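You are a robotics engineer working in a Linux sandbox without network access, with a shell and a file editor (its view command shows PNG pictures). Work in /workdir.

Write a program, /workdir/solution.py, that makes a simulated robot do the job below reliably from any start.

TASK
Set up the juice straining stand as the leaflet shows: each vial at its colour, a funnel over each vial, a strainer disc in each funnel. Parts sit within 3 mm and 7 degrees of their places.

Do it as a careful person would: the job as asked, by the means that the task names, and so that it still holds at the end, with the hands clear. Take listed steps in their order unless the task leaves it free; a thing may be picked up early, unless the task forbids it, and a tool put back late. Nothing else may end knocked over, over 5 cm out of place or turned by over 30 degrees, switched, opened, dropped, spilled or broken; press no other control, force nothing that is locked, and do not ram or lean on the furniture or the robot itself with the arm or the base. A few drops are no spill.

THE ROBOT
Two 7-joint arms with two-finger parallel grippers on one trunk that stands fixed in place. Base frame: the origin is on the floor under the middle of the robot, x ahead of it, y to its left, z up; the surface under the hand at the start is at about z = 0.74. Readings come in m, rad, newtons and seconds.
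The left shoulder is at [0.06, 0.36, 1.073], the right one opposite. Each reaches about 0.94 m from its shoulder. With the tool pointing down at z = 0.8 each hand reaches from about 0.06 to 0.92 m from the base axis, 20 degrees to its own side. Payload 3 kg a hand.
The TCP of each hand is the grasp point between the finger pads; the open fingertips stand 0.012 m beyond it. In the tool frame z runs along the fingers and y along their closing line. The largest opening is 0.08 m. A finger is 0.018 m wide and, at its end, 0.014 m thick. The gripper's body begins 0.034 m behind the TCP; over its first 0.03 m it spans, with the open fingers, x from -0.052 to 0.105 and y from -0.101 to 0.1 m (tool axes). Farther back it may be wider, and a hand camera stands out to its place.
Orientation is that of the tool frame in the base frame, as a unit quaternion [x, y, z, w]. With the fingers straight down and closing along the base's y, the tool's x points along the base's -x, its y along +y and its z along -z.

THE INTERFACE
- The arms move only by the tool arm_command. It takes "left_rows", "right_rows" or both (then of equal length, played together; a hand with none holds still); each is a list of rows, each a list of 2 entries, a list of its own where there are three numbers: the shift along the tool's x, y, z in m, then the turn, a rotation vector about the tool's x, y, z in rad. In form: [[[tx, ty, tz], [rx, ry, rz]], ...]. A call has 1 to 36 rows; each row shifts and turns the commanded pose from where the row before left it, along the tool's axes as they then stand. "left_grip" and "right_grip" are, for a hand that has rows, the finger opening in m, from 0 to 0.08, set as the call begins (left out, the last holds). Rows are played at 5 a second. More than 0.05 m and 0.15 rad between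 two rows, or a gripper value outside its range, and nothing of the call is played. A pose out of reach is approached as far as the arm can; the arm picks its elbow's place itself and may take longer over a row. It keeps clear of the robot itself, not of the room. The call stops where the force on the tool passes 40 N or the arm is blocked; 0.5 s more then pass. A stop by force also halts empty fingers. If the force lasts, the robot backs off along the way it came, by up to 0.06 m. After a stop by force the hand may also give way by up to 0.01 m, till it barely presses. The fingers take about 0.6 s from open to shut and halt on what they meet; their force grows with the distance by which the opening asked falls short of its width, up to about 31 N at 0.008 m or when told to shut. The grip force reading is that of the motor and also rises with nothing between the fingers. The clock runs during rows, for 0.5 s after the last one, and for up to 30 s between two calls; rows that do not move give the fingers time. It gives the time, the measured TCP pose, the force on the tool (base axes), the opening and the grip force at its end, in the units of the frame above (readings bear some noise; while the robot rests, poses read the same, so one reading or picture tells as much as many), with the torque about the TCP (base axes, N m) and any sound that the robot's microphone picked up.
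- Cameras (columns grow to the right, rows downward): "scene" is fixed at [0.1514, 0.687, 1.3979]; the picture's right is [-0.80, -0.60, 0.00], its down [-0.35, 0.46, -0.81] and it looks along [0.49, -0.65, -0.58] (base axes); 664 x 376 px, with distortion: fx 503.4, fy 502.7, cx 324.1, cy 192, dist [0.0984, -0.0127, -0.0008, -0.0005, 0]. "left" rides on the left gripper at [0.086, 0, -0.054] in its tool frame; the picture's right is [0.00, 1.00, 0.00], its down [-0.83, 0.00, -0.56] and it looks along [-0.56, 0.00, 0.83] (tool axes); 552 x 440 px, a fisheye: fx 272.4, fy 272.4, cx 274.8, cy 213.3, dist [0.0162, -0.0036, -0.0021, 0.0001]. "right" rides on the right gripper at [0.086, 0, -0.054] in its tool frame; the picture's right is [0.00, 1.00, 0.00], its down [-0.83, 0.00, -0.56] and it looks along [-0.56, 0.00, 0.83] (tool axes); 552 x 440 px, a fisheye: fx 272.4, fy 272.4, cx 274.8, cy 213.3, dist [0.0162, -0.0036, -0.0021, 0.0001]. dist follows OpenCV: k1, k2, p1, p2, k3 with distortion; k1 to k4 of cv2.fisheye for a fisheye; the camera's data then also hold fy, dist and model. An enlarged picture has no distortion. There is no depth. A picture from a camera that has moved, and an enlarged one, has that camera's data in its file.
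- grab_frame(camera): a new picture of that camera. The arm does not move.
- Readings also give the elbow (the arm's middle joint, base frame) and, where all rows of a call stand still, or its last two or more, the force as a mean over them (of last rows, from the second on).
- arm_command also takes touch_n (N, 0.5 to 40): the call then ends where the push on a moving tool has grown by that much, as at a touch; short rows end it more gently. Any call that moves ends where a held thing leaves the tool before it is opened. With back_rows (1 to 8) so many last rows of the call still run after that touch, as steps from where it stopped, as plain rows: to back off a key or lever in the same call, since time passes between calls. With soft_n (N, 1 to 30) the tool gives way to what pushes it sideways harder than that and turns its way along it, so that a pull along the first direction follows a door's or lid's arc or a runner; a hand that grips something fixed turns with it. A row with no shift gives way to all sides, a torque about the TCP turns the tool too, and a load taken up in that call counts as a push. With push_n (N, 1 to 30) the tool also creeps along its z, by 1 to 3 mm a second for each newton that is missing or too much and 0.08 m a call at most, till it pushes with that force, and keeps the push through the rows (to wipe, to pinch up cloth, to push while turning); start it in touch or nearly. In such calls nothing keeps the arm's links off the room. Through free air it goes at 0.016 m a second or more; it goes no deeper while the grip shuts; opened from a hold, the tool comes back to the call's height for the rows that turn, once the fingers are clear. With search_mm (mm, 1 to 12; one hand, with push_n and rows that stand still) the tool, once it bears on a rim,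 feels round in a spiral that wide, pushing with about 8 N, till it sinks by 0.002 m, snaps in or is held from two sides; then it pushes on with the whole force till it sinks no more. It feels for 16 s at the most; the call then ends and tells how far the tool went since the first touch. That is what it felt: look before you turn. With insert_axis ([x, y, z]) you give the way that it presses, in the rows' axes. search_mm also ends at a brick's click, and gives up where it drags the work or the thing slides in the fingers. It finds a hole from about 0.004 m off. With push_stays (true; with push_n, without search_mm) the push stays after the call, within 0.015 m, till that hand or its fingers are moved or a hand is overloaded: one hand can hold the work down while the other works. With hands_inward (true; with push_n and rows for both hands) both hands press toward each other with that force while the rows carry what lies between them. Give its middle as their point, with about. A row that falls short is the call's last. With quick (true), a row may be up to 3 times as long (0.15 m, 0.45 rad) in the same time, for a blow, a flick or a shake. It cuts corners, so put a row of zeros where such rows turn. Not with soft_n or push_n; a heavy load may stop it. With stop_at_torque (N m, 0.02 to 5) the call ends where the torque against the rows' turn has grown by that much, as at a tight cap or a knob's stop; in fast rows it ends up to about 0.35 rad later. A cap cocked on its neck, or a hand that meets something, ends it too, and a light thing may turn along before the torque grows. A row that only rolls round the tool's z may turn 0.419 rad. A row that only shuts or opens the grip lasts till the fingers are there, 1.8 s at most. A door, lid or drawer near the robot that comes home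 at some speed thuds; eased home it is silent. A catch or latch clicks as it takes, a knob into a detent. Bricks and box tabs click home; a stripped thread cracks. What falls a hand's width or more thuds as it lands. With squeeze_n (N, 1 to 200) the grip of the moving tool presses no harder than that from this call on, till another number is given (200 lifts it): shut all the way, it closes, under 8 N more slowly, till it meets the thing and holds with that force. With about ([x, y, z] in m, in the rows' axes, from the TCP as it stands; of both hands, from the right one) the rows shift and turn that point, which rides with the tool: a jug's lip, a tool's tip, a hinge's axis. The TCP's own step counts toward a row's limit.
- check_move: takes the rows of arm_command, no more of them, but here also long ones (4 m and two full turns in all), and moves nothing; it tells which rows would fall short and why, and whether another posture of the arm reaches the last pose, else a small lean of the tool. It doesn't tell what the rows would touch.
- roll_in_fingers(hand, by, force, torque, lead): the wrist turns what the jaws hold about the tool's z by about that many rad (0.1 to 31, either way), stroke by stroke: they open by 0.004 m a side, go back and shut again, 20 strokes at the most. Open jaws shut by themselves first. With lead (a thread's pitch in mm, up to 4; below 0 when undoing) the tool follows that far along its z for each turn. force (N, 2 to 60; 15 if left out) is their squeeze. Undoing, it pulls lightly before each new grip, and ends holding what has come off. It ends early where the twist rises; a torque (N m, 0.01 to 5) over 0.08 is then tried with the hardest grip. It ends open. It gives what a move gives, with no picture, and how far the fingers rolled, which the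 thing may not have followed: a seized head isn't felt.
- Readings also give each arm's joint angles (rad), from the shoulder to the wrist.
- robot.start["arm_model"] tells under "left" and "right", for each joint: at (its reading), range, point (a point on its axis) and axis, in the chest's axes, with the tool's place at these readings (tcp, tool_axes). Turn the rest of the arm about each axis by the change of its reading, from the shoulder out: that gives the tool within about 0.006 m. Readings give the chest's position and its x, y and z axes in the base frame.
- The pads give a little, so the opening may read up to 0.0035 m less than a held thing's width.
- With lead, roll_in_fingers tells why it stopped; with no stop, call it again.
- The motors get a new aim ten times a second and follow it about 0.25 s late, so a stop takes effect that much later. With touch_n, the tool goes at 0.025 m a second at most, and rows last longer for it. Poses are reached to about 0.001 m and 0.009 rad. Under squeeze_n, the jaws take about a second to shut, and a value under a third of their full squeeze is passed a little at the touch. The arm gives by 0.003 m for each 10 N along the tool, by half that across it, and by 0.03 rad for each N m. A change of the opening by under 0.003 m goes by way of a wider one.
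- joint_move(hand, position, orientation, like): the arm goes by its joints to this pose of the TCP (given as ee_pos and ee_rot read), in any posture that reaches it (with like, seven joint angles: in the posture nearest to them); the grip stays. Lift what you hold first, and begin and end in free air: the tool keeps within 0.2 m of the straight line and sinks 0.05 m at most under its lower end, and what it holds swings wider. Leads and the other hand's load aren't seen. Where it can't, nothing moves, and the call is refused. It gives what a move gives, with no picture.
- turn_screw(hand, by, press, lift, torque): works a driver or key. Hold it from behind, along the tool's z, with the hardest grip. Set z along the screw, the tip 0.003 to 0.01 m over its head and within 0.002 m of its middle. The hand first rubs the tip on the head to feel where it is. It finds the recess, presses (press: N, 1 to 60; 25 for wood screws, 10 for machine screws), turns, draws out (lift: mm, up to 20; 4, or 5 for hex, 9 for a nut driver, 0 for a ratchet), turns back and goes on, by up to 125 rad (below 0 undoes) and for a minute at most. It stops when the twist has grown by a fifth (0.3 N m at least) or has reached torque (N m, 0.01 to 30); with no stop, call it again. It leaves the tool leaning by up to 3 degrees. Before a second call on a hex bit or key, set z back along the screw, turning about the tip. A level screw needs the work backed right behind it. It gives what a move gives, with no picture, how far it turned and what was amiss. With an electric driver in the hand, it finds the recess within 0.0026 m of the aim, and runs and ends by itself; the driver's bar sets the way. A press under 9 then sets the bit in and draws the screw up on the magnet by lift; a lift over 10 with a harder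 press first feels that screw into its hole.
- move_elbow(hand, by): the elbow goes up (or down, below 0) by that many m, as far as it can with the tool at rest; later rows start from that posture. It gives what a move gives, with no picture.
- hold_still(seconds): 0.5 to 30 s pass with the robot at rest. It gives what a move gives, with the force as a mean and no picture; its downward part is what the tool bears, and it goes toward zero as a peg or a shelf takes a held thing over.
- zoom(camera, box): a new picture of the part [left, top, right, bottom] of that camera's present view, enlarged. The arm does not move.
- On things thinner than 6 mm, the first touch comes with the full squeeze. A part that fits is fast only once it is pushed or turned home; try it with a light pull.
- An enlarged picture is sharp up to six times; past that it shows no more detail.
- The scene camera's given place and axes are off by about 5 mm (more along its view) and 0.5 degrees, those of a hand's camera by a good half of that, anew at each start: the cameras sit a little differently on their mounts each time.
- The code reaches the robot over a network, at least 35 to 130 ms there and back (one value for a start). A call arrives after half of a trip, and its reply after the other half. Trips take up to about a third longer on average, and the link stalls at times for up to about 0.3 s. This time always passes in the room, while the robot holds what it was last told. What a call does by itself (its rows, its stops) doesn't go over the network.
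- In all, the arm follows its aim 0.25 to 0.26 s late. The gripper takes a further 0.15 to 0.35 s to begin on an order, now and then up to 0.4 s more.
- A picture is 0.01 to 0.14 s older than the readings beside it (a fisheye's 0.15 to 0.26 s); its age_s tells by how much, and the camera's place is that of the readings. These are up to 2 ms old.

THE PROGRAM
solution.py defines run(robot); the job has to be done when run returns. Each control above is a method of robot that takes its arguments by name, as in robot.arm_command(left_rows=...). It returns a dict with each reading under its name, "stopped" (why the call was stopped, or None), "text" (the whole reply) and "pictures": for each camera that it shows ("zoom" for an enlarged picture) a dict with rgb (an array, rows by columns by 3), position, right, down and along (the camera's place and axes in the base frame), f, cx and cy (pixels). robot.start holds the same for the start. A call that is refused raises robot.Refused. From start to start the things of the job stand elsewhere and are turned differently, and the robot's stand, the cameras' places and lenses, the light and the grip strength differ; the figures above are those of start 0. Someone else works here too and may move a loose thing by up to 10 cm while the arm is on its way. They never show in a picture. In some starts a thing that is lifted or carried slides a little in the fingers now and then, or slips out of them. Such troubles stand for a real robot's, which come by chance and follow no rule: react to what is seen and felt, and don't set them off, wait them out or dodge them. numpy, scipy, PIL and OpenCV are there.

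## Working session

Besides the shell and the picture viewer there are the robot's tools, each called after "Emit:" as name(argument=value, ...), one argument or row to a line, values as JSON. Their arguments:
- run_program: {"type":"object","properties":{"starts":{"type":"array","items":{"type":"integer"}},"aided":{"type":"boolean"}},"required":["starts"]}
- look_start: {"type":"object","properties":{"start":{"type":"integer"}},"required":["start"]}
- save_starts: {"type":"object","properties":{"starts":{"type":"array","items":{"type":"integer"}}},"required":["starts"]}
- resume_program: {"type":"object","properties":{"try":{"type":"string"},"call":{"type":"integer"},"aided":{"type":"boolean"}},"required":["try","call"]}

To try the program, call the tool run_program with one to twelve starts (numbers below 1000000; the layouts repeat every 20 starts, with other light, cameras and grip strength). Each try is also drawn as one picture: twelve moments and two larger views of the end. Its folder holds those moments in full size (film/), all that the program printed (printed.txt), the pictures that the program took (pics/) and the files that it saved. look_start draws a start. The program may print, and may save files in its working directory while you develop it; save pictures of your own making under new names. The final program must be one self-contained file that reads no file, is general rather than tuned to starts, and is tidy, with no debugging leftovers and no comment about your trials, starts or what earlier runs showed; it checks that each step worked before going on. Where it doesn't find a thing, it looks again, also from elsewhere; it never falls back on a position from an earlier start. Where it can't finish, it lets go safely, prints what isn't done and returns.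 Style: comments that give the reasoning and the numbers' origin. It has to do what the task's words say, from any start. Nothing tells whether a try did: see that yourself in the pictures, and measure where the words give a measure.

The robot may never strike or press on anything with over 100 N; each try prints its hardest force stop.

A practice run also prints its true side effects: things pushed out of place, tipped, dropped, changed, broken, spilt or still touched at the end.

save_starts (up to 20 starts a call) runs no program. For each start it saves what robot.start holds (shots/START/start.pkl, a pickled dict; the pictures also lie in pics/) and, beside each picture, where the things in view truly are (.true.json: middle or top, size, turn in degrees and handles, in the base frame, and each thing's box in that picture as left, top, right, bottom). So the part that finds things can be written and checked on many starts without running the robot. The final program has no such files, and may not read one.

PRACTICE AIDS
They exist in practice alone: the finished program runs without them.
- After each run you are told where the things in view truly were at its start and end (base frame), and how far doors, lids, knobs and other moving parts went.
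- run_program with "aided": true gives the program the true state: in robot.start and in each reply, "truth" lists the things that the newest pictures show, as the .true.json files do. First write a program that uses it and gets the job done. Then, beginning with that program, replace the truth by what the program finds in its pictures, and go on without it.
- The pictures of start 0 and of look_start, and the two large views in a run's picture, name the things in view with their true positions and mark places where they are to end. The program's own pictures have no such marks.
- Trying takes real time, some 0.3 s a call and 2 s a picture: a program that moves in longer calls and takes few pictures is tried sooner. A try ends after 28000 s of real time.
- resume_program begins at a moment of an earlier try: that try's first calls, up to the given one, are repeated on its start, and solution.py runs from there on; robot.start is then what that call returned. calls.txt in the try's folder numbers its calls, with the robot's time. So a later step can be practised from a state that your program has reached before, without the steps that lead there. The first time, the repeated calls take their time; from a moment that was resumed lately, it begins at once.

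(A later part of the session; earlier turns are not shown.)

```bash
cd /workdir; cat src/dev_on.py; cat devlib.py; cat ed.py
```

```text
import pickle as _pk, time as _time, sys as _sys, builtins as _bi
np.set_printoptions(precision=4, suppress=True, linewidth=220)
_LOG = []; _T = [0]; _JOB = []; _M = [None]; _F = open('dbg.txt', 'w'); _T0 = _time.time()
def P(*x, loud=False):
    _bi.print(f'{_T[0]:6.1f}', *x, file=_F, flush=True)
    if loud: _bi.print(f'{_T[0]:.0f}', *x, flush=True)
def print(*x): P(*[str(a)[:150] for a in x], loud=True); _save()
def _yt(T): return f'{np.degrees(np.arctan2(-T[0,1],T[1,1])):.0f}/{np.degrees(np.arctan2(T[2,0],-T[2,2])):.0f}'
def _mm(v): return '(' + ' '.join(f'{x*1e3:.1f}' for x in v) + ')'
def _th(t): return f'{t.shape.name} {t.middle.round(3)} lean {np.degrees(t.lean):.0f} hd {np.degrees(np.arctan2(t.axis[1],t.axis[0])):.0f}'
def _save(): _pk.dump([dict(e, mount=e['mount'].error) for e in _LOG], open('log.pkl', 'wb'))
def _wrap(cls, name):
    def deco(f):
        old = getattr(cls, name); setattr(cls, name, lambda *a, **k: f(old, *a, **k)); return f
    return deco
@_wrap(Arm, 'read')
def _(old, self, reply): old(self, reply); _T[0] = reply['time_s']; self.reply = reply
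@_wrap(Job, '__init__')
def _(old, self, robot): old(self, robot); _JOB.append(self)
@_wrap(View, '__init__')
def _(old, self, picture, mount, opening):
    old(self, picture, mount, opening); self.n = len(_LOG); j = _JOB[0]
    _LOG.append(dict(pic=dict(picture), opening=opening, mount=mount, t=_T[0], hues=list(j.bench.label_hues), arm=j.arm and j.arm.name,
        arms=[(a.name, a.tool.copy(), a.joints.copy()) for a in j.arms],
        things=[(t.shape.name, t.at.copy(), t.hue, t.bearer is not None) for t in j.bench.things], held=[(j.hold.part.shape.name, j.hold.local.copy())] if j.hold else []))
_match = match
def match(*a, **k): _M[0] = _match(*a, **k); return _M[0]
@_wrap(Bench, 'refit')
def _(old, self, thing, views, *a, **k):
    m = thing.middle; r = old(self, thing, views, *a, **k)
    if thing in self.things and (r is False or _M[0][0] < .5 and r or np.linalg.norm(thing.middle - m) > .002):
        P('refit', _th(thing), _mm(thing.middle - m), f'sc {_M[0][0]:.2f} sh {_M[0][1]:.2f}', r, [v.n for v in views][-6:], 'placed' if thing.bearer else '')
    return r
@_wrap(Bench, 'admit')
def _(old, self, part, views):
    old(self, part, views); P('admit', _th(part), part in self.parts, '' if part.hue is None else f'hue {np.degrees(part.hue):.0f}', 'placed' if part.bearer else '')
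@_wrap(Bench, 'suspects')
def _(old, self, views, *a):
    t = _time.time(); r = old(self, views, *a)
    if self.lacking(): P('suspects', a, f'{_time.time()-t:.0f}s views', [v.n for v in views], *[f'\n         {_th(g)} {s:.2f}' for g, s in r])
    return r
@_wrap(Bench, 'identify')
def _(old, self, guess, views):
    t = _time.time(); r = old(self, guess, views); P('identify', _th(guess), '->', _th(r[0]), f'{r[1]:.2f}', [v.n for v in views], f'{_time.time()-t:.0f}s', loud=True); return r
@_wrap(Job, 'find_parts')
def _(old, self, views):
    old(self, views); b = self.bench
    P('found; lack', [s.name for s in b.lacking()], 'base', b.base.middle, 'rack', bool(b.rack), 'leaflet', bool(b.leaflet), f'real {_time.time()-_T0:.0f}'); _save()
@_wrap(Job, 'choose')
def _(old, self, tasks):
    t = _time.time(); plan = old(self, tasks)
    if plan: P('plan', _th(plan.hold.part), plan.arm.name, f'gap {plan.gap*1e3:.0f} {_yt(plan.pick)}>{_yt(plan.path[-1])} to', plan.seat.at[:3, 3].round(3), 'draw', _mm(plan.draw), f'{_time.time()-t:.0f}s')
    else: P('no plan for', [_th(p) for p in {p for p, _ in tasks}], f'{_time.time()-t:.0f}s')
    return plan
@_wrap(Arm, 'can_follow')
def _(old, self, path):
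    r = old(self, path)
    if not r: P('  refused', self.name, path[-1][:3, 3].round(3), _yt(path[-1]))
    return r
@_wrap(Arm, 'feel')
def _(old, self, target, step, force):
    r = old(self, target, step, force)
    P('  feel', force, _mm(self.tool[:3, 3] - target[:3, 3]), f'{angle_between(self.tool,target)*1e3:.0f}mr F', r[self.name + '_wrist_force'], 'w', self.width, (r['stopped'] or '').split(': ')[-1][:44]); return r
@_wrap(Arm, 'command')
def _(old, self, rows, grip=None, **k):
    r = old(self, rows, grip, **k)
    if 'search_mm' in k: P('  spiral', (r['stopped'] or '')[:200], loud=False)
    elif r['stopped'] and 'touch_n' not in k: P('  STOP', self.name, self.tool[:3, 3].round(3), r['stopped'][:200], self.joints, r[self.name + '_elbow'], 'F', r[self.name + '_wrist_force'])
    if 'sound' in r and r['sound']: P('  sound', r['sound'])
    return r
@_wrap(Job, 'measure_held')
def _(old, self, view):
    local = self.hold.local; old(self, view); d = np.linalg.inv(self.hold.local) @ local
    P('  held', f'view {view.n} sc {_match(self.hold.part,[view])[0]:.2f} slip', _mm(d[:3, 3]), np.degrees(Rotation.from_matrix(d[:3, :3]).as_rotvec()).round(1), 'w', self.arm.width)
@_wrap(Job, 'place')
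def _(old, self, seat):
    part = self.hold.part; old(self, seat); P('placed', part.shape.name, _mm(part.at[:3, 3] - seat.at[:3, 3]), 'view', len(_LOG) - 1)
@_wrap(Job, 'centre')
def _(old, self, seat):
    t = self.arm.tool; old(self, seat); b = self.bench; part = self.hold.part
    P('  centre', f'sc {_M[0][0]:.2f} sh {_M[0][1]:.2f} part-seat', _mm((part.at - seat.at)[:3, 3]), 'in base', _mm(into(b.base.at, part.at[:3, 3])), 'moved', _mm((self.arm.tool - t)[:3, 3]), 'base', b.base.middle)
@_wrap(Job, 'inspect')
def _(old, self):
    old(self); b = self.bench; o = []
    P('inspect', len(_LOG) - 1, *[p.shape.name[0] + _mm(into(b.base.at, p.at[:3, 3])[:2]) for p in b.placed(BAR) + b.placed(FUNNEL)])
@_wrap(Job, 'push')
def _(old, self, part):
    P('push?', _th(part)); t = _time.time(); r = old(self, part); P('push', _th(part), r, loud=True); return r
@_wrap(Job, 'reach')
def _(old, self, arm, part, approach, opening, planned):
    if opening == 0: P('  push start', arm.name, planned[:3, 3].round(3), _yt(planned))
    return old(self, arm, part, approach, opening, planned)
@_wrap(Job, 'set_aside')
def _(old, self, part):
    P('aside?', _th(part)); s = _th(part); r = old(self, part); P('aside', s, '->', _th(part), r, loud=True); return r
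_tell = tell_ends
def tell_ends(part, views, others):
    a = part.axis; _tell(part, views, others)
    if a @ part.axis < 0: P('flipped', _th(part), loud=True)
_run = run
def run(robot):
    try: _run(robot)
    finally: P('end', f'real {_time.time()-_T0:.0f}', loud=True); _save()
import pickle,glob,time,sys,os
from solution import *
from truth import truth
from montage import montage
np.set_printoptions(precision=3,suppress=True,linewidth=200)
def survey_log(s):
    f=sorted(glob.glob(f'/workdir/runs/*_start{s}/log.pkl'),key=lambda f:(os.path.getsize(f)>2e7,f))[0]
    log=pickle.load(open(f,'rb')); m={'left':Mount(),'right':Mount()}
    return [View(p,m[h],0.08) for h,p in log],m
def draw(v,things,k=2):
    im=cv2.resize(np.clip(v.rgb[...,::-1]*(150/np.percentile(v.rgb,80)),0,255).astype(np.uint8),None,fx=k,fy=k,interpolation=cv2.INTER_CUBIC)
    for t in things:
        p,_,_=v.visible_outline(t,things)
        c={'vial':(0,255,0),'pillar':(255,255,0),'funnel':(0,0,255),'disc':(255,0,255)}.get(t.shape.name,(0,255,255))
        for x,y in (v.project(p)+.5)*k-.5: cv2.circle(im,(int(round(x)),int(round(y))),0 if k<3 else 1,c,-1)
    return im
NAME={'pillar':'pillar','bridge bar':'bar','filter funnel':'funnel','strainer disc':'disc'}
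def true_things(s):
    return [(NAME.get(t['name'],'vial'),np.array(t['centre']),t) for t in truth(s%20)]
SH={x.name:x for x in (BASE,RACK,LEAFLET,BAR,VIAL,PILLAR,FUNNEL,DISC)}
def load_bench(s):
    L,hues,m=pickle.load(open(f'/workdir/benches/bench{s%20}.pkl','rb')); B=Bench(); B.label_hues=hues
    for n,at,hue in L:
        t=Thing(SH[n],at); t.hue=hue
        if n in('base','rack','leaflet'): setattr(B,n,t)
        else: B.parts.append(t)
    B.origin=B.base.middle
    return B,m
def crop(v,things,P,half=.05,size=240):
    c=v.project(np.array(P,float)); h=int(v.focus*half/np.linalg.norm(P-v.eye)); k=max(1,round(size/2/h))
    im=draw(v,things,k); im=cv2.copyMakeBorder(im,h*k,h*k,h*k,h*k,0); x,y=(np.clip(c,0,[551,439])*k).astype(int)
    return cv2.resize(im[y:y+2*h*k,x:x+2*h*k],(size,size),interpolation=cv2.INTER_AREA)
def run_log(d):
    """views of a full run (new format), with the entries"""
    log=pickle.load(open(f'/workdir/runs/{d}/log.pkl','rb')); V=[]
    for i,e in enumerate(log):
        m=Mount(); m.error=e['mount']
        v=View(e['pic'],m,e['opening']); v.n=i; v.e=e; V.append(v)
    return V
def things_of(e):
    T=[]
    for n,at,hue,placed in e['things']:
        t=Thing(SH[n],at); t.hue=hue; t.placed=placed; T.append(t)
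    return T
def raw_log(d): return pickle.load(open(f'/workdir/runs/{d}/log.pkl','rb'))
def bench_of(e):
    B=Bench(); B.label_hues=e['hues']
    for t in things_of(e):
        if t.shape.name in('base','rack','leaflet'): setattr(B,t.shape.name,t)
        else: B.parts.append(t)
    B.origin=B.base.middle
    for sh in STEPS:
        for p in B.of(sh):
            if p.placed: B.note_seat(p)
    return B
def arms_of(e,s):
    class R: start=pickle.load(open(f'/workdir/shots/{s%20}/start.pkl','rb'))
    A=[]
    for n,T,q in e['arms']:
        a=Arm(R,n); a.tool,a.joints=T,q; A.append(a)
    return A
def yt(T): return f'{np.degrees(np.arctan2(-T[0,1],T[1,1])):.0f}/{np.degrees(np.arctan2(T[2,0],-T[2,2])):.0f}'
def th(t): return f'{t.shape.name} {t.middle.round(3)} lean {np.degrees(t.lean):.0f} hd {np.degrees(np.arctan2(t.axis[1],t.axis[0])):.0f}'
def view_of(e):
    m=Mount(); m.error=e['mount']; return View(e['pic'],m,e['opening'])
def topdown(B,extra=(),k=1500,c=None,half=.3):
    c=B.base.middle if c is None else c; n=int(2*half*k); im=np.full((n,n,3),255,np.uint8)
    for t in list(B.things)+list(extra):
        P=t.cloud if hasattr(t,'cloud') else t; col={'vial':(0,160,0),'pillar':(160,160,0),'funnel':(0,0,255),'disc':(255,0,255)}.get(t.shape.name if hasattr(t,'cloud') else '',(120,120,120) if hasattr(t,'cloud') else (255,0,0))
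        for x,y,z in P: cv2.circle(im,(int((half-(y-c[1]))*k),int((half-(x-c[0]))*k)),1,col,-1)
    return im
def sub(f,a,b,n=1):
    s=open(f).read(); assert s.count(a)>=1,(f,a); assert n==0 or s.count(a)==n,(f,a,s.count(a)); open(f,'w').write(s.replace(a,b))
def span(f,a,b,new):
    s=open(f).read(); i=s.index(a); j=s.index(b,i) if b else len(s); open(f,'w').write(s[:i]+new+s[j:])
A,B,C,D,E,F=[f'/workdir/src/{x}.py' for x in 'a_shapes b_vision c_motion d_bench e_plan f_job'.split()]
```

```bash
cd /workdir; cat src/b_vision.py
```

```text
# ---------------------------------------------------------------------------------------------
# Pictures

# The hand camera's nominal pose in the tool frame, from the robot's description.
CAMERA = pose(turn([0, -0.5974, 0]) @ turn(np.pi / 2 * UP), (0.0862, 0, -0.0545))


class Mount:
    """How a hand camera truly sits, as a small shift and turn of the pose that is reported."""

    def __init__(self):
        self.error = np.eye(4)


class View:
    """One fisheye picture from a hand camera."""

    def __init__(self, picture, mount, opening):
        self.mount, self.rgb = mount, picture['rgb'].astype(np.float32)
        self.focus, self.bend = picture['f'], picture['dist']
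        self.centre = np.array([picture['cx'], picture['cy']]) - 0.5  # given from a pixel's corner
        axes = np.column_stack([picture[name] for name in ('right', 'down', 'along')])
        self.reported = pose(Rotation.from_matrix(axes).as_matrix(), picture['position'])
        self.tool = self.reported @ np.linalg.inv(CAMERA)
        self.hand = Thing(hand_solid(opening, whole=False), self.tool)
        self.smooth = cv2.GaussianBlur(self.rgb, (0, 0), 0.8)
        # Outside the lens's circle the picture is black; its border is no edge of a thing.
        black = cv2.morphologyEx((self.rgb.max(2) < 4).astype(np.uint8), cv2.MORPH_OPEN,
                                 np.ones((7, 7)))
        self.usable = cv2.erode(1 - black, np.ones((11, 11)), borderValue=0) > 0
        self.fine, self.coarse = self.edge_fields()

    @property
    def camera(self):
        return self.reported @ self.mount.error

    @property
    def eye(self):
        return self.camera[:3, 3]

    def edge_fields(self):
        """Per pixel a complex number: size = edge strength (0 to 1), angle = twice its normal's.

        Logarithms make it independent of the light. The strength is taken against the
        picture's median, which is its grain, or against 1 % contrast a pixel if that is more.
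        In the second field each edge is thinned to its crest and spread again by 2 px, so a
        rough guess finds it and a broad highlight counts no more than a faint outline.
        """
        dy, dx = np.gradient(cv2.GaussianBlur(np.log(self.rgb + 12), (0, 0), 1), axis=(0, 1))
        field = ((dx + 1j * dy) ** 2).sum(2).astype(np.complex64)
        size = np.abs(field)
        field /= size + max(9 * np.median(size[self.usable]), 3 * 0.01 ** 2)
        rows, columns = np.indices(size.shape, np.float32)
        normal, crest = np.exp(0.5j * np.angle(field)), self.usable.copy()
        for side in (normal, -normal):
            beside = cv2.remap(size, columns + side.real, rows + side.imag, cv2.INTER_LINEAR)
            crest &= size >= beside
        spread = gaussian_filter(field * crest, 2) * 2 * np.sqrt(2 * np.pi, dtype=np.float32)
        return field, spread / np.maximum(np.abs(spread), 1)

    def project(self, points):
        local = into(self.camera, points)
        off_axis = np.hypot(local[..., 0], local[..., 1]) + 1e-12
        angle = np.arctan2(off_axis, local[..., 2])
        square, (k1, k2, k3, k4) = np.minimum(angle ** 2, 2), self.bend
        radius = angle * (1 + square * (k1 + square * (k2 + square * (k3 + square * k4))))
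        return self.centre + local[..., :2] * (self.focus * radius / off_axis)[..., None]

    def trace(self, points, tangents):
        """Pixels of outline points, and the outline's unit normals there as complex numbers."""
        pixels = self.project(points)
        along = unit(self.project(points + 1e-4 * tangents) - pixels)
        return pixels, 1j * (along[..., 0] + 1j * along[..., 1])

    def at(self, image, pixels):
        """The image's values at the nearest pixels; those outside get the border's."""
        index = np.rint(pixels).astype(int)
        return image[np.clip(index[..., 1], 0, image.shape[0] - 1),
                     np.clip(index[..., 0], 0, image.shape[1] - 1)]

    def sees(self, points, others=(), grow=0.001):
        seen = self.at(self.usable, self.project(points))
        for other in [self.hand, *others]:
            seen &= ~other.hides(points, self.eye, grow)
        return seen

    def free_mask(self, things):
        """The pixels that show neither the hand nor one of these things (every 4th is tested)."""
        rows, columns = self.usable.shape
        offset = (np.mgrid[2:rows:4, 2:columns:4][::-1].T - self.centre) / self.focus
        radius = np.linalg.norm(offset, axis=-1, keepdims=True)
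        angle = radius / (1 + self.bend[0] * radius ** 2)
        rays = np.concatenate([np.sin(angle) * unit(offset), np.cos(angle)], -1)
        far = apply(self.camera, 1.5 * rays.reshape(-1, 3))
        free = self.sees(far, things, 0.002).reshape(rays.shape[:2]).T.astype(np.uint8)
        return cv2.resize(free, (columns, rows), interpolation=cv2.INTER_NEAREST) > 0

    def off_outlines(self, things):
        """The pixels but those whose edges run along these things' outlines, within 3 px."""
        mask = self.usable.copy()
        if things:
            outlines = [self.visible_outline(thing, things)[:2] for thing in things]
            points, tangents = map(np.vstack, zip(*outlines))
            half = 0.008 if isinstance(things[0].shape, Plate) else 0.002  # to the next point
            strokes = np.rint(self.project(points[:, None] + tangents[:, None] * [[-half], [half]]))
            normals = self.trace(points, tangents)[1]
            sector = np.rint(np.angle(self.coarse) * 6 / np.pi) % 12  # of 15 degrees in direction
            sector[np.abs(self.coarse) < 0.15] = -1
            for i in range(12):
                along = (normals ** 2 * np.exp(-1j * i * np.pi / 6)).real > 0.7  # within 23 degrees
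                near = cv2.polylines(np.zeros(mask.shape, np.uint8),
                                     list(strokes[along].astype(np.int32)), False, 1, 7)
                mask &= (near == 0) | (sector != i)
        return mask

    def unexplained(self, things):
        """The pixels whose edges are none of these things'.

        A part may lie on a plate, so a plate explains only the edges that run along its own.
        """
        plates = [thing for thing in things if thing.shape in (BASE, BAR, RACK)]
        rest = [thing for thing in things if thing not in plates]
        rest += [Thing(LETTERS, plate.at) for plate in plates if plate.shape is BASE]
        return self.free_mask(rest) & self.off_outlines(plates)

    def ignoring(self, thing):
        """A copy without the edges of a thing in the background."""
        view = copy(self)
        view.fine = self.fine * self.off_outlines([thing])
        return view

    def sharpness(self, points):
        """The weight of this view: things beyond 0.3 m are small in it, and so are vague."""
        return np.minimum(1, 0.3 / np.linalg.norm(points - self.eye, axis=-1)) ** 2

    def edges(self, pixels, normals, reach):
        """Signed distance from each pixel to the best edge along its normal, and its quality."""
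        steps = np.arange(-reach - 1, reach + 1.1, 0.5)
        spots = (pixels[:, 0] + 1j * pixels[:, 1])[:, None] + steps * normals[:, None]
        profile = sum(cv2.remap(self.smooth, (spots + side).real.astype(np.float32),
                                (spots + side).imag.astype(np.float32), cv2.INTER_CUBIC)
                      for side in (-1j * normals[:, None], 0, 1j * normals[:, None]))
        slope = np.linalg.norm(profile[:, 2:] - profile[:, :-2], axis=2)
        before, here, after = slope[:, :-2], slope[:, 1:-1], slope[:, 2:]
        steps, spots = steps[2:-2], spots[:, 2:-2]
        field = self.at(self.fine, np.stack([spots.real, spots.imag], -1))
        quality = np.maximum((field * np.conj(normals[:, None]) ** 2).real, 0)
        quality *= (here >= before) & (here > after)
        best = (quality * np.exp(-(steps / reach) ** 2)).argmax(1)
        pick = np.arange(len(pixels)), best
        a, b, c = before[pick], here[pick], after[pick]
        between = 0.25 * (a - c) / np.minimum(a - 2 * b + c, -1e-6)  # the parabola's vertex
        return steps[best] + np.clip(between, -0.25, 0.25), quality[pick]

    def support(self, points, tangents):
        """For each outline point, the quality of an edge that runs within about 1.3 px of it."""
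        miss, quality = self.edges(*self.trace(points, tangents), 2)
        return quality * np.exp(-(miss / 1.3) ** 4)

    def in_front(self, thing, others):
        """Those of the others that are near the line of sight to the thing."""
        def ball(one):
            offset = apply(one.at, one.shape.ball) - self.eye
            ratio = one.shape.ball_radius / np.linalg.norm(offset)
            return unit(offset), np.arcsin(ratio) if ratio < 1 else np.pi

        direction, spread = ball(thing)
        return [other for other, (way, angle) in zip(others, map(ball, others))
                if other is not thing and way @ direction > np.cos(min(spread + angle, np.pi))]

    def visible_outline(self, thing, others):
        points, tangents = thing.outline(self.eye)
        seen = self.sees(points, self.in_front(thing, others), 0.0)
        return points[seen], tangents[seen], seen.mean()


# ---------------------------------------------------------------------------------------------
# Fitting outlines to edges

def freedom(shift, angle, axes=np.eye(3)):
    """How far a thing may plausibly be from its guess, along and about axes (as information)."""
    both = np.kron(np.eye(2), axes)
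    return both @ np.diag(1 / np.r_[shift, angle] ** 2) @ both.T


STANDING = freedom((0.02, 0.02, 2e-5), (1e-4, 1e-4, 0.2))  # upright on a known level
SETTLED = freedom((0.003, 0.003, 2e-5), (1e-4, 1e-4, 0.02))  # the same, but seen before
RESTING = freedom((0.01, 0.01, 2e-5), (0.02, 0.02, 0.2))  # lying as it was seen to lie
LOOSE = freedom((0.02, 0.02, 0.004), (0.3, 0.3, 0.3))
MOUNT_PLAY = freedom((0.002,) * 3, (0.005,) * 3)  # as the robot's description gives it


def fit(thing, play, views, others=(), reaches=(7, 5, 3, 2, 2), mount=None):
    """Moves the thing, and the camera on its mount if one is given, till its outline meets edges.

    Gauss-Newton on the distances in pixels, once for each reach of the search for edges.
    """
    prior, moved = block_diag(play, MOUNT_PLAY), np.zeros(12)
    for reach in reaches:
        slopes, misses, weights = [np.zeros((0, 12))], [np.zeros(0)], [np.zeros(0)]
        for view in views:
            points, tangents, _ = view.visible_outline(thing, others)
            if len(points) < 4:
                continue
            pixels, normals = view.trace(points, tangents)
            miss, quality = view.edges(pixels, normals, reach)
            moves = (view.project(points[:, None] + 1e-5 * np.eye(3)) - pixels[:, None]) / 1e-5
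            gain = moves[..., 0] * normals.real[:, None] + moves[..., 1] * normals.imag[:, None]
            axes = view.camera[:3, :3] * (view.mount is mount)
            slopes.append(np.c_[gain, np.cross(points - thing.middle, gain),
                                -gain @ axes, -np.cross(points - view.eye, gain) @ axes])
            misses.append(miss)
            weights.append(quality ** 2)
        slope, miss, weight = np.vstack(slopes), np.concatenate(misses), np.concatenate(weights)
        step = np.zeros(12)
        for spread in (reach / 2, reach / 3, reach / 4, reach / 4):  # wrong edges fade out
            weighted = slope.T * (weight / (1 + ((miss - slope @ step) / spread) ** 2))
            step = np.linalg.solve(weighted @ slope + prior, weighted @ miss - prior @ moved)
        moved += step
        thing.put(turn(step[3:6]) @ thing.at[:3, :3], thing.middle + step[:3])
        if mount:
            mount.error = mount.error @ pose(turn(step[9:]), step[6:9])


def match(thing, views, others=()):
    """How well the outline lies on edges (0 to 1), and the largest share of it in one view."""
    total, count, share = 0.0, 1e-9, 0.0
    for view in views:
        points, tangents, seen = view.visible_outline(thing, others)
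        if len(points) < 4:
            continue
        weight = view.sharpness(thing.middle)
        total += weight * view.support(points, tangents).sum()
        count += weight * len(points)
        share = max(share, seen)
    return total / count, share


def best_views(thing, views, others=(), count=5):
    """The views that show most of the thing, and from nearest."""
    worth = [view.visible_outline(thing, others)[2] / np.linalg.norm(thing.middle - view.eye)
             for view in views]
    return [views[i] for i in np.argsort(worth)[::-1][:count] if worth[i] > 0]


def colours(points, view, others):
    return view.at(view.smooth, view.project(points[view.sees(points, others, 0.0)]))


def tint(points, views, others):
    """The middling colour at these points as a complex number: angle = hue, size = saturation."""
    seen = np.vstack([np.zeros((0, 3))] + [colours(points, view, others) for view in views])
    if not len(seen):
        return 0j
    shares = seen / (seen.sum(1, keepdims=True) + 1)
    tints = shares @ np.exp(2j * np.pi / 3 * np.arange(3))
    return complex(np.median(tints.real), np.median(tints.imag))


def tint_of(vial, views, others):
    flank = apply(vial.at, np.linspace(0.016, 0.05, 12)[:, None] * UP)
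    return tint(flank, best_views(vial, views, others), others)


def openness(vial, views, others):
    """How much the vial's top looks like an open end; 0 if it is in doubt or not to be seen.

    Just past its near rim one sees deepest into an open end: there it is under 0.4 times as
    bright as the flank, and darker than at the far rim. A closed end is brighter than the flank
    if it faces up; sideways it is shaded, but 1.2 times as bright at its upper rim as at its lower.
    """
    body = vial.cloud[np.abs(VIAL.cloud[:, 2] - VIAL.middle[2]) < 0.02]
    outward = np.cross(vial.axis, np.cross(body - vial.middle, vial.axis))
    top, evidence = apply(vial.at, VIAL.height * UP), []
    for view in views:
        sight = unit(view.eye - top)
        across = unit(np.cross(vial.axis, sight))
        strip = top + np.linspace(-0.005, 0.005, 7)[:, None] * across
        step = 0.006 * np.cross(across, vial.axis)
        seen = [colours(points, view, others).max(1)
                for points in (strip + step, strip - step, body[outward @ sight > 0])]
        if sight @ vial.axis > 0.3 and min(map(len, seen)) > 4:
            near, far, flank = map(np.median, seen)
            evidence.append(0.4 + 0.4 * max(vial.axis[2], 0) - near / flank
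                            + np.sin(vial.lean) * (1.1 - near / far))
    return np.median(evidence) if evidence else 0.0


def pin_evidence(pillar, views, others):
    """Adds up the edges along the pin's outline, less the 0.25 that any spot has by chance."""
    total = 0.0
    for view in views:
        points, tangents, _ = view.visible_outline(pillar, others)
        pin = into(pillar.at, points)[:, 2] > SHOULDER + 0.002
        if pin.sum() >= 4:
            support = view.support(points[pin], tangents[pin])
            total += view.sharpness(pillar.middle) * (support - 0.25).sum()
    return total


def tell_ends(part, views, others):
    """A vial or a pillar matches about as well the wrong way round. This turns it the right way."""
    if part.shape in (VIAL, PILLAR):
        evidence = openness if part.shape is VIAL else pin_evidence
        views, body = best_views(part, views, others), part.shape.cylinders[0][2]
        flipped = Thing(part.shape, part.at @ pose(DOWNWARD, body * UP))
        if evidence(flipped, views, others) > evidence(part, views, others):
            part.at = flipped.at


# ---------------------------------------------------------------------------------------------
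# Searching

def plane_grid(low, high, z, step):
    x, y = np.meshgrid(np.arange(low[0], high[0], step), np.arange(low[1], high[1], step),
                       indexing='ij')
    return np.stack([x, y, np.full_like(x, z)], -1)


def directions(shape, leans):
    """Axes at these leans (degrees), so dense that the part's ends lie 6 mm apart."""
    axes = []
    for lean in np.radians(leans):
        count = max(1, round(np.pi * shape.height * np.sin(lean) / 0.006))
        headings = turn(np.arange(count)[:, None] * 2 * np.pi / count * UP)
        axes.append(headings @ turn([0, lean, 0]) @ UP)
    return np.vstack(axes)


class Search:
    """Makes and tests guesses of where things are, from edges that no known thing explains."""

    CUBE = 0.03  # within a cube this size an outline looks the same and only shifts in the picture

    def __init__(self, views, known):
        self.views, self.known = views, known
        self.masks = {view: view.unexplained(known) for view in views}

    def plates(self, shape, z, low, high, yaws):
        """Guesses for a level plate at height z within the box, by correlating edge fields."""
        step, half = 0.0025, 76  # the template spans +-0.19 m, the base's half diagonal
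        grid = plane_grid(np.array(low) - half * step, np.array(high) + half * step, z, step)
        field, cover = 0, 0.3  # starting above 0 plays down what is seen only from far off
        for view, mask in self.masks.items():
            pixels = view.project(grid)
            weight = view.at(mask, pixels) * view.sharpness(grid)
            edge = view.at(view.coarse, pixels)
            # A gradient in the picture becomes one in the plane by the chain rule.
            normal = np.sqrt(edge)
            along_x, along_y = (slope[..., 0] * normal.real + slope[..., 1] * normal.imag
                                for slope in np.gradient(pixels, axis=(0, 1)))
            field = field + weight * np.abs(edge) * np.exp(2j * np.arctan2(along_y, along_x))
            cover = cover + weight
        field = gaussian_filter(field / cover, 0.8)
        field, peaks = np.dstack([field.real, field.imag]).astype(np.float32), []
        for yaw in np.radians(yaws):
            rotation = turn(yaw * UP)
            cells = np.rint(shape.face[:, :3] @ rotation.T / step).astype(int) + half
            angle = 2 * (np.arctan2(shape.face[:, 4], shape.face[:, 3]) + yaw + np.pi / 2)
            template = np.zeros((2 * half + 1, 2 * half + 1, 2), np.float32)
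            template[cells[:, 0], cells[:, 1]] = np.c_[np.cos(angle), np.sin(angle)]
            _, score, _, (j, i) = cv2.minMaxLoc(cv2.matchTemplate(field, template, cv2.TM_CCORR))
            peaks.append((score, pose(rotation, grid[i + half, j + half])))
        return [Thing(shape, at) for _, at in sorted(peaks, key=lambda peak: -peak[0])[:4]]

    def leaflets(self, low, high):
        """Tries the leaflet's outline all over the box, facing the robot within 28 degrees."""
        places = plane_grid(low, high, TABLE + 0.003, 0.01).reshape(-1, 3)
        middling = Thing(LEAFLET, pose(LEAFLET_LEAN, places.mean(0)))
        views = best_views(middling, self.views, self.known)
        # Spread by 3 px more, the edges bridge the 0.01 m between the places.
        fields = [gaussian_filter(view.coarse * self.masks[view], 3) for view in views]
        rows, peaks = LEAFLET.face[::3], []
        for yaw in np.radians(np.arange(-28, 29, 4)):
            rotation = turn(yaw * UP) @ LEAFLET_LEAN
            points, score = places[:, None] + rows[:, :3] @ rotation.T, 0
            for view, field in zip(views, fields):
                pixels, normals = view.trace(points, rows[:, 3:] @ rotation.T)
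                score = score + (view.at(field, pixels) * np.conj(normals) ** 2).real.sum(1)
            peaks += [(score[i], pose(rotation, places[i])) for i in np.argsort(-score)[:3]]
        return [Thing(LEAFLET, at) for _, at in sorted(peaks, key=lambda peak: -peak[0])[:6]]

    def busy(self, centres):
        """Those of the cubes that show edges, busiest first, each with its four best views."""
        probes = self.CUBE * np.random.default_rng(0).uniform(-0.8, 0.8, (200, 3)) * (1, 1, 0.5)
        seen, busy, weights = [], [], []
        for view, mask in self.masks.items():
            pixels = view.project(centres[:, None] + probes)
            free = view.at(mask, pixels)
            edges = view.at(view.coarse, pixels) * free
            seen.append(free.mean(1))
            # Edges that all run one way, like the table's, cancel in the second term.
            busy.append(np.abs(edges).mean(1) - 0.7 * np.abs(edges.mean(1)))
            weights.append(view.sharpness(centres))
        ranked = []
        for centre, share, edgy, weight in zip(centres, *map(np.transpose, (seen, busy, weights))):
            best = [i for i in np.argsort(-weight * share)[:4] if share[i] > 0.2]
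            # What is really in the cube shows in every view; edges before or behind it do not.
            interest = (edgy[best].sum() / (share[best].sum() + 0.5)
                        + min(edgy[best] / share[best], default=0)) / 2
            if interest > 0.05:  # bare table stays under this
                ranked.append((interest, centre, [self.views[i] for i in best]))
        return [entry[1:] for entry in sorted(ranked, key=lambda entry: -entry[0])]

    def scores(self, shape, middles, axes, cells, views):
        """How well the outline lies on edges, for each pose (rows) moved to each cell (columns)."""
        total, cover = 0, 30.0  # so that a few outline points cannot score well alone
        for view in views:
            mask, weight = self.masks[view], view.sharpness(middles[0])
            pixels, normals = view.trace(*shape.sketch(middles, axes, view.eye))
            pixels = np.clip(np.rint(pixels), 0, np.array(mask.shape[::-1]) - 1).astype(int)
            shifts = view.project(middles[0] + cells) - view.project(middles[0])
            # The edges are spread by 2 px, so shifts that close together share a look-up.
            stride = np.array([1, mask.shape[1]])
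            shifts, cell = np.unique(2 * np.rint(shifts / 2).astype(int) @ stride,
                                     return_inverse=True)
            spots = (pixels @ stride)[:, None] + shifts[:, None]
            free = mask.take(spots, mode='clip')
            edges = view.coarse.take(spots, mode='clip') * free
            along = edges @ np.conj(normals[..., None]).astype(np.complex64) ** 2
            total += weight * along[:, cell, 0].real
            cover += weight * free.sum(2)[:, cell]
        return total / cover

    def rounds(self, shape, cubes, count, leans=None):
        """So many guesses for a round part in these cubes, without near twins.

        With leans the part rests on the table; without, it may lie any way and at any height.
        """
        steps = np.arange(-self.CUBE / 2, self.CUBE / 2, 0.0025)
        cells = np.array(list(product(steps, steps, [0] if leans else steps[1::2])))
        axes = directions(shape, leans or np.linspace(0, 180, round(shape.height / 0.0038) + 1))
        upward = np.c_[np.hypot(axes[:, 0], axes[:, 1]), np.zeros(len(axes)), axes[:, 2]]
        heights = TABLE - ((shape.cloud - shape.middle) @ upward.T).min(0)
        peaks = []
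        for (centre, views), first in product(cubes, range(0, len(axes), 100)):
            some = axes[first:first + 100]
            middles = np.tile(centre, (len(some), 1))
            if leans:
                middles[:, 2] = heights[first:first + 100]
            scores = self.scores(shape, middles, some, cells, views)
            peaks += zip(scores.max(1), middles + cells[scores.argmax(1)], some)
        kept = []
        for score, middle, axis in sorted(peaks, key=lambda peak: -peak[0])[:100 * count]:
            if score < 0.1 or len(kept) == count:
                break
            near = [(np.linalg.norm(middle - other.middle), axis @ other.axis) for other in kept]
            if (not any(apart < 0.007 and cosine > 0.92 for apart, cosine in near)
                    and sum(apart < 0.03 for apart, _ in near) < 8):  # one spot must not take all
                guess = Thing(shape).put(turn(turn_between(UP, axis)), middle)
                if guess.can_rest(self.known, 0.008):
                    kept.append(guess)
        return kept

    def rate(self, thing, views):
        """Like match, but on unexplained edges alone, and less if too little of it is in sight."""
        enough = 0.3 if thing.shape is LEAFLET else 0.6  # the leaflet never fits into one picture
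        total = count = whole = 1e-9
        for view in views:
            points, tangents, share = view.visible_outline(thing, self.known)
            if len(points) >= 4:
                free = view.at(self.masks[view], view.project(points))
                weight = view.sharpness(thing.middle)
                total += weight * view.support(points, tangents) @ free
                count += weight * free.sum()
                whole += weight * len(points) / share
        return total / max(count, enough * whole, 1) * thing.can_rest(self.known, 0.004)

    def refine(self, guess, play):
        views = best_views(guess, self.views, self.known)
        fit(guess, play, views[:3], self.known, (6, 5, 4, 3))
        if self.rate(guess, views) > 0.25:
            fit(guess, play, views, self.known, (3, 2, 2))
        return self.rate(guess, views)

    def polish(self, thing, score):
        """Fits it again from guesses strewn some 4 mm round it, and keeps the best with its match.

        One fit alone may lock on to a highlight or a shadow that runs beside the true edge.
        """
        chance, shape = np.random.default_rng(0), thing.shape
        levers = np.cross((shape.cloud - shape.middle)[:, None], np.eye(3))
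        angles = 0.005 / np.linalg.norm(levers, axis=2).max(0)
        for _ in range(12):
            guess = Thing(shape).put(thing.at[:3, :3] @ turn(chance.normal(0, angles)),
                                     thing.middle + chance.normal(0, 0.004, 3))
            if (better := self.refine(guess, LOOSE)) > score:
                score, thing.at = better, guess.at
        return score

    def best(self, guesses, play, count=1):
        """Up to so many of the guesses, refined and from different spots, with their matches."""
        kept = []
        for guess, score in sorted(((guess, self.refine(guess, play)) for guess in guesses),
                                   key=lambda pair: -pair[1]):
            if len(kept) < count and score > 0.2 and all(
                    np.linalg.norm(guess.middle - other.middle) > 0.025 for other, _ in kept):
                kept.append((guess, self.polish(guess, score) if play is LOOSE else score))
        return sorted(kept, key=lambda pair: -pair[1])
```

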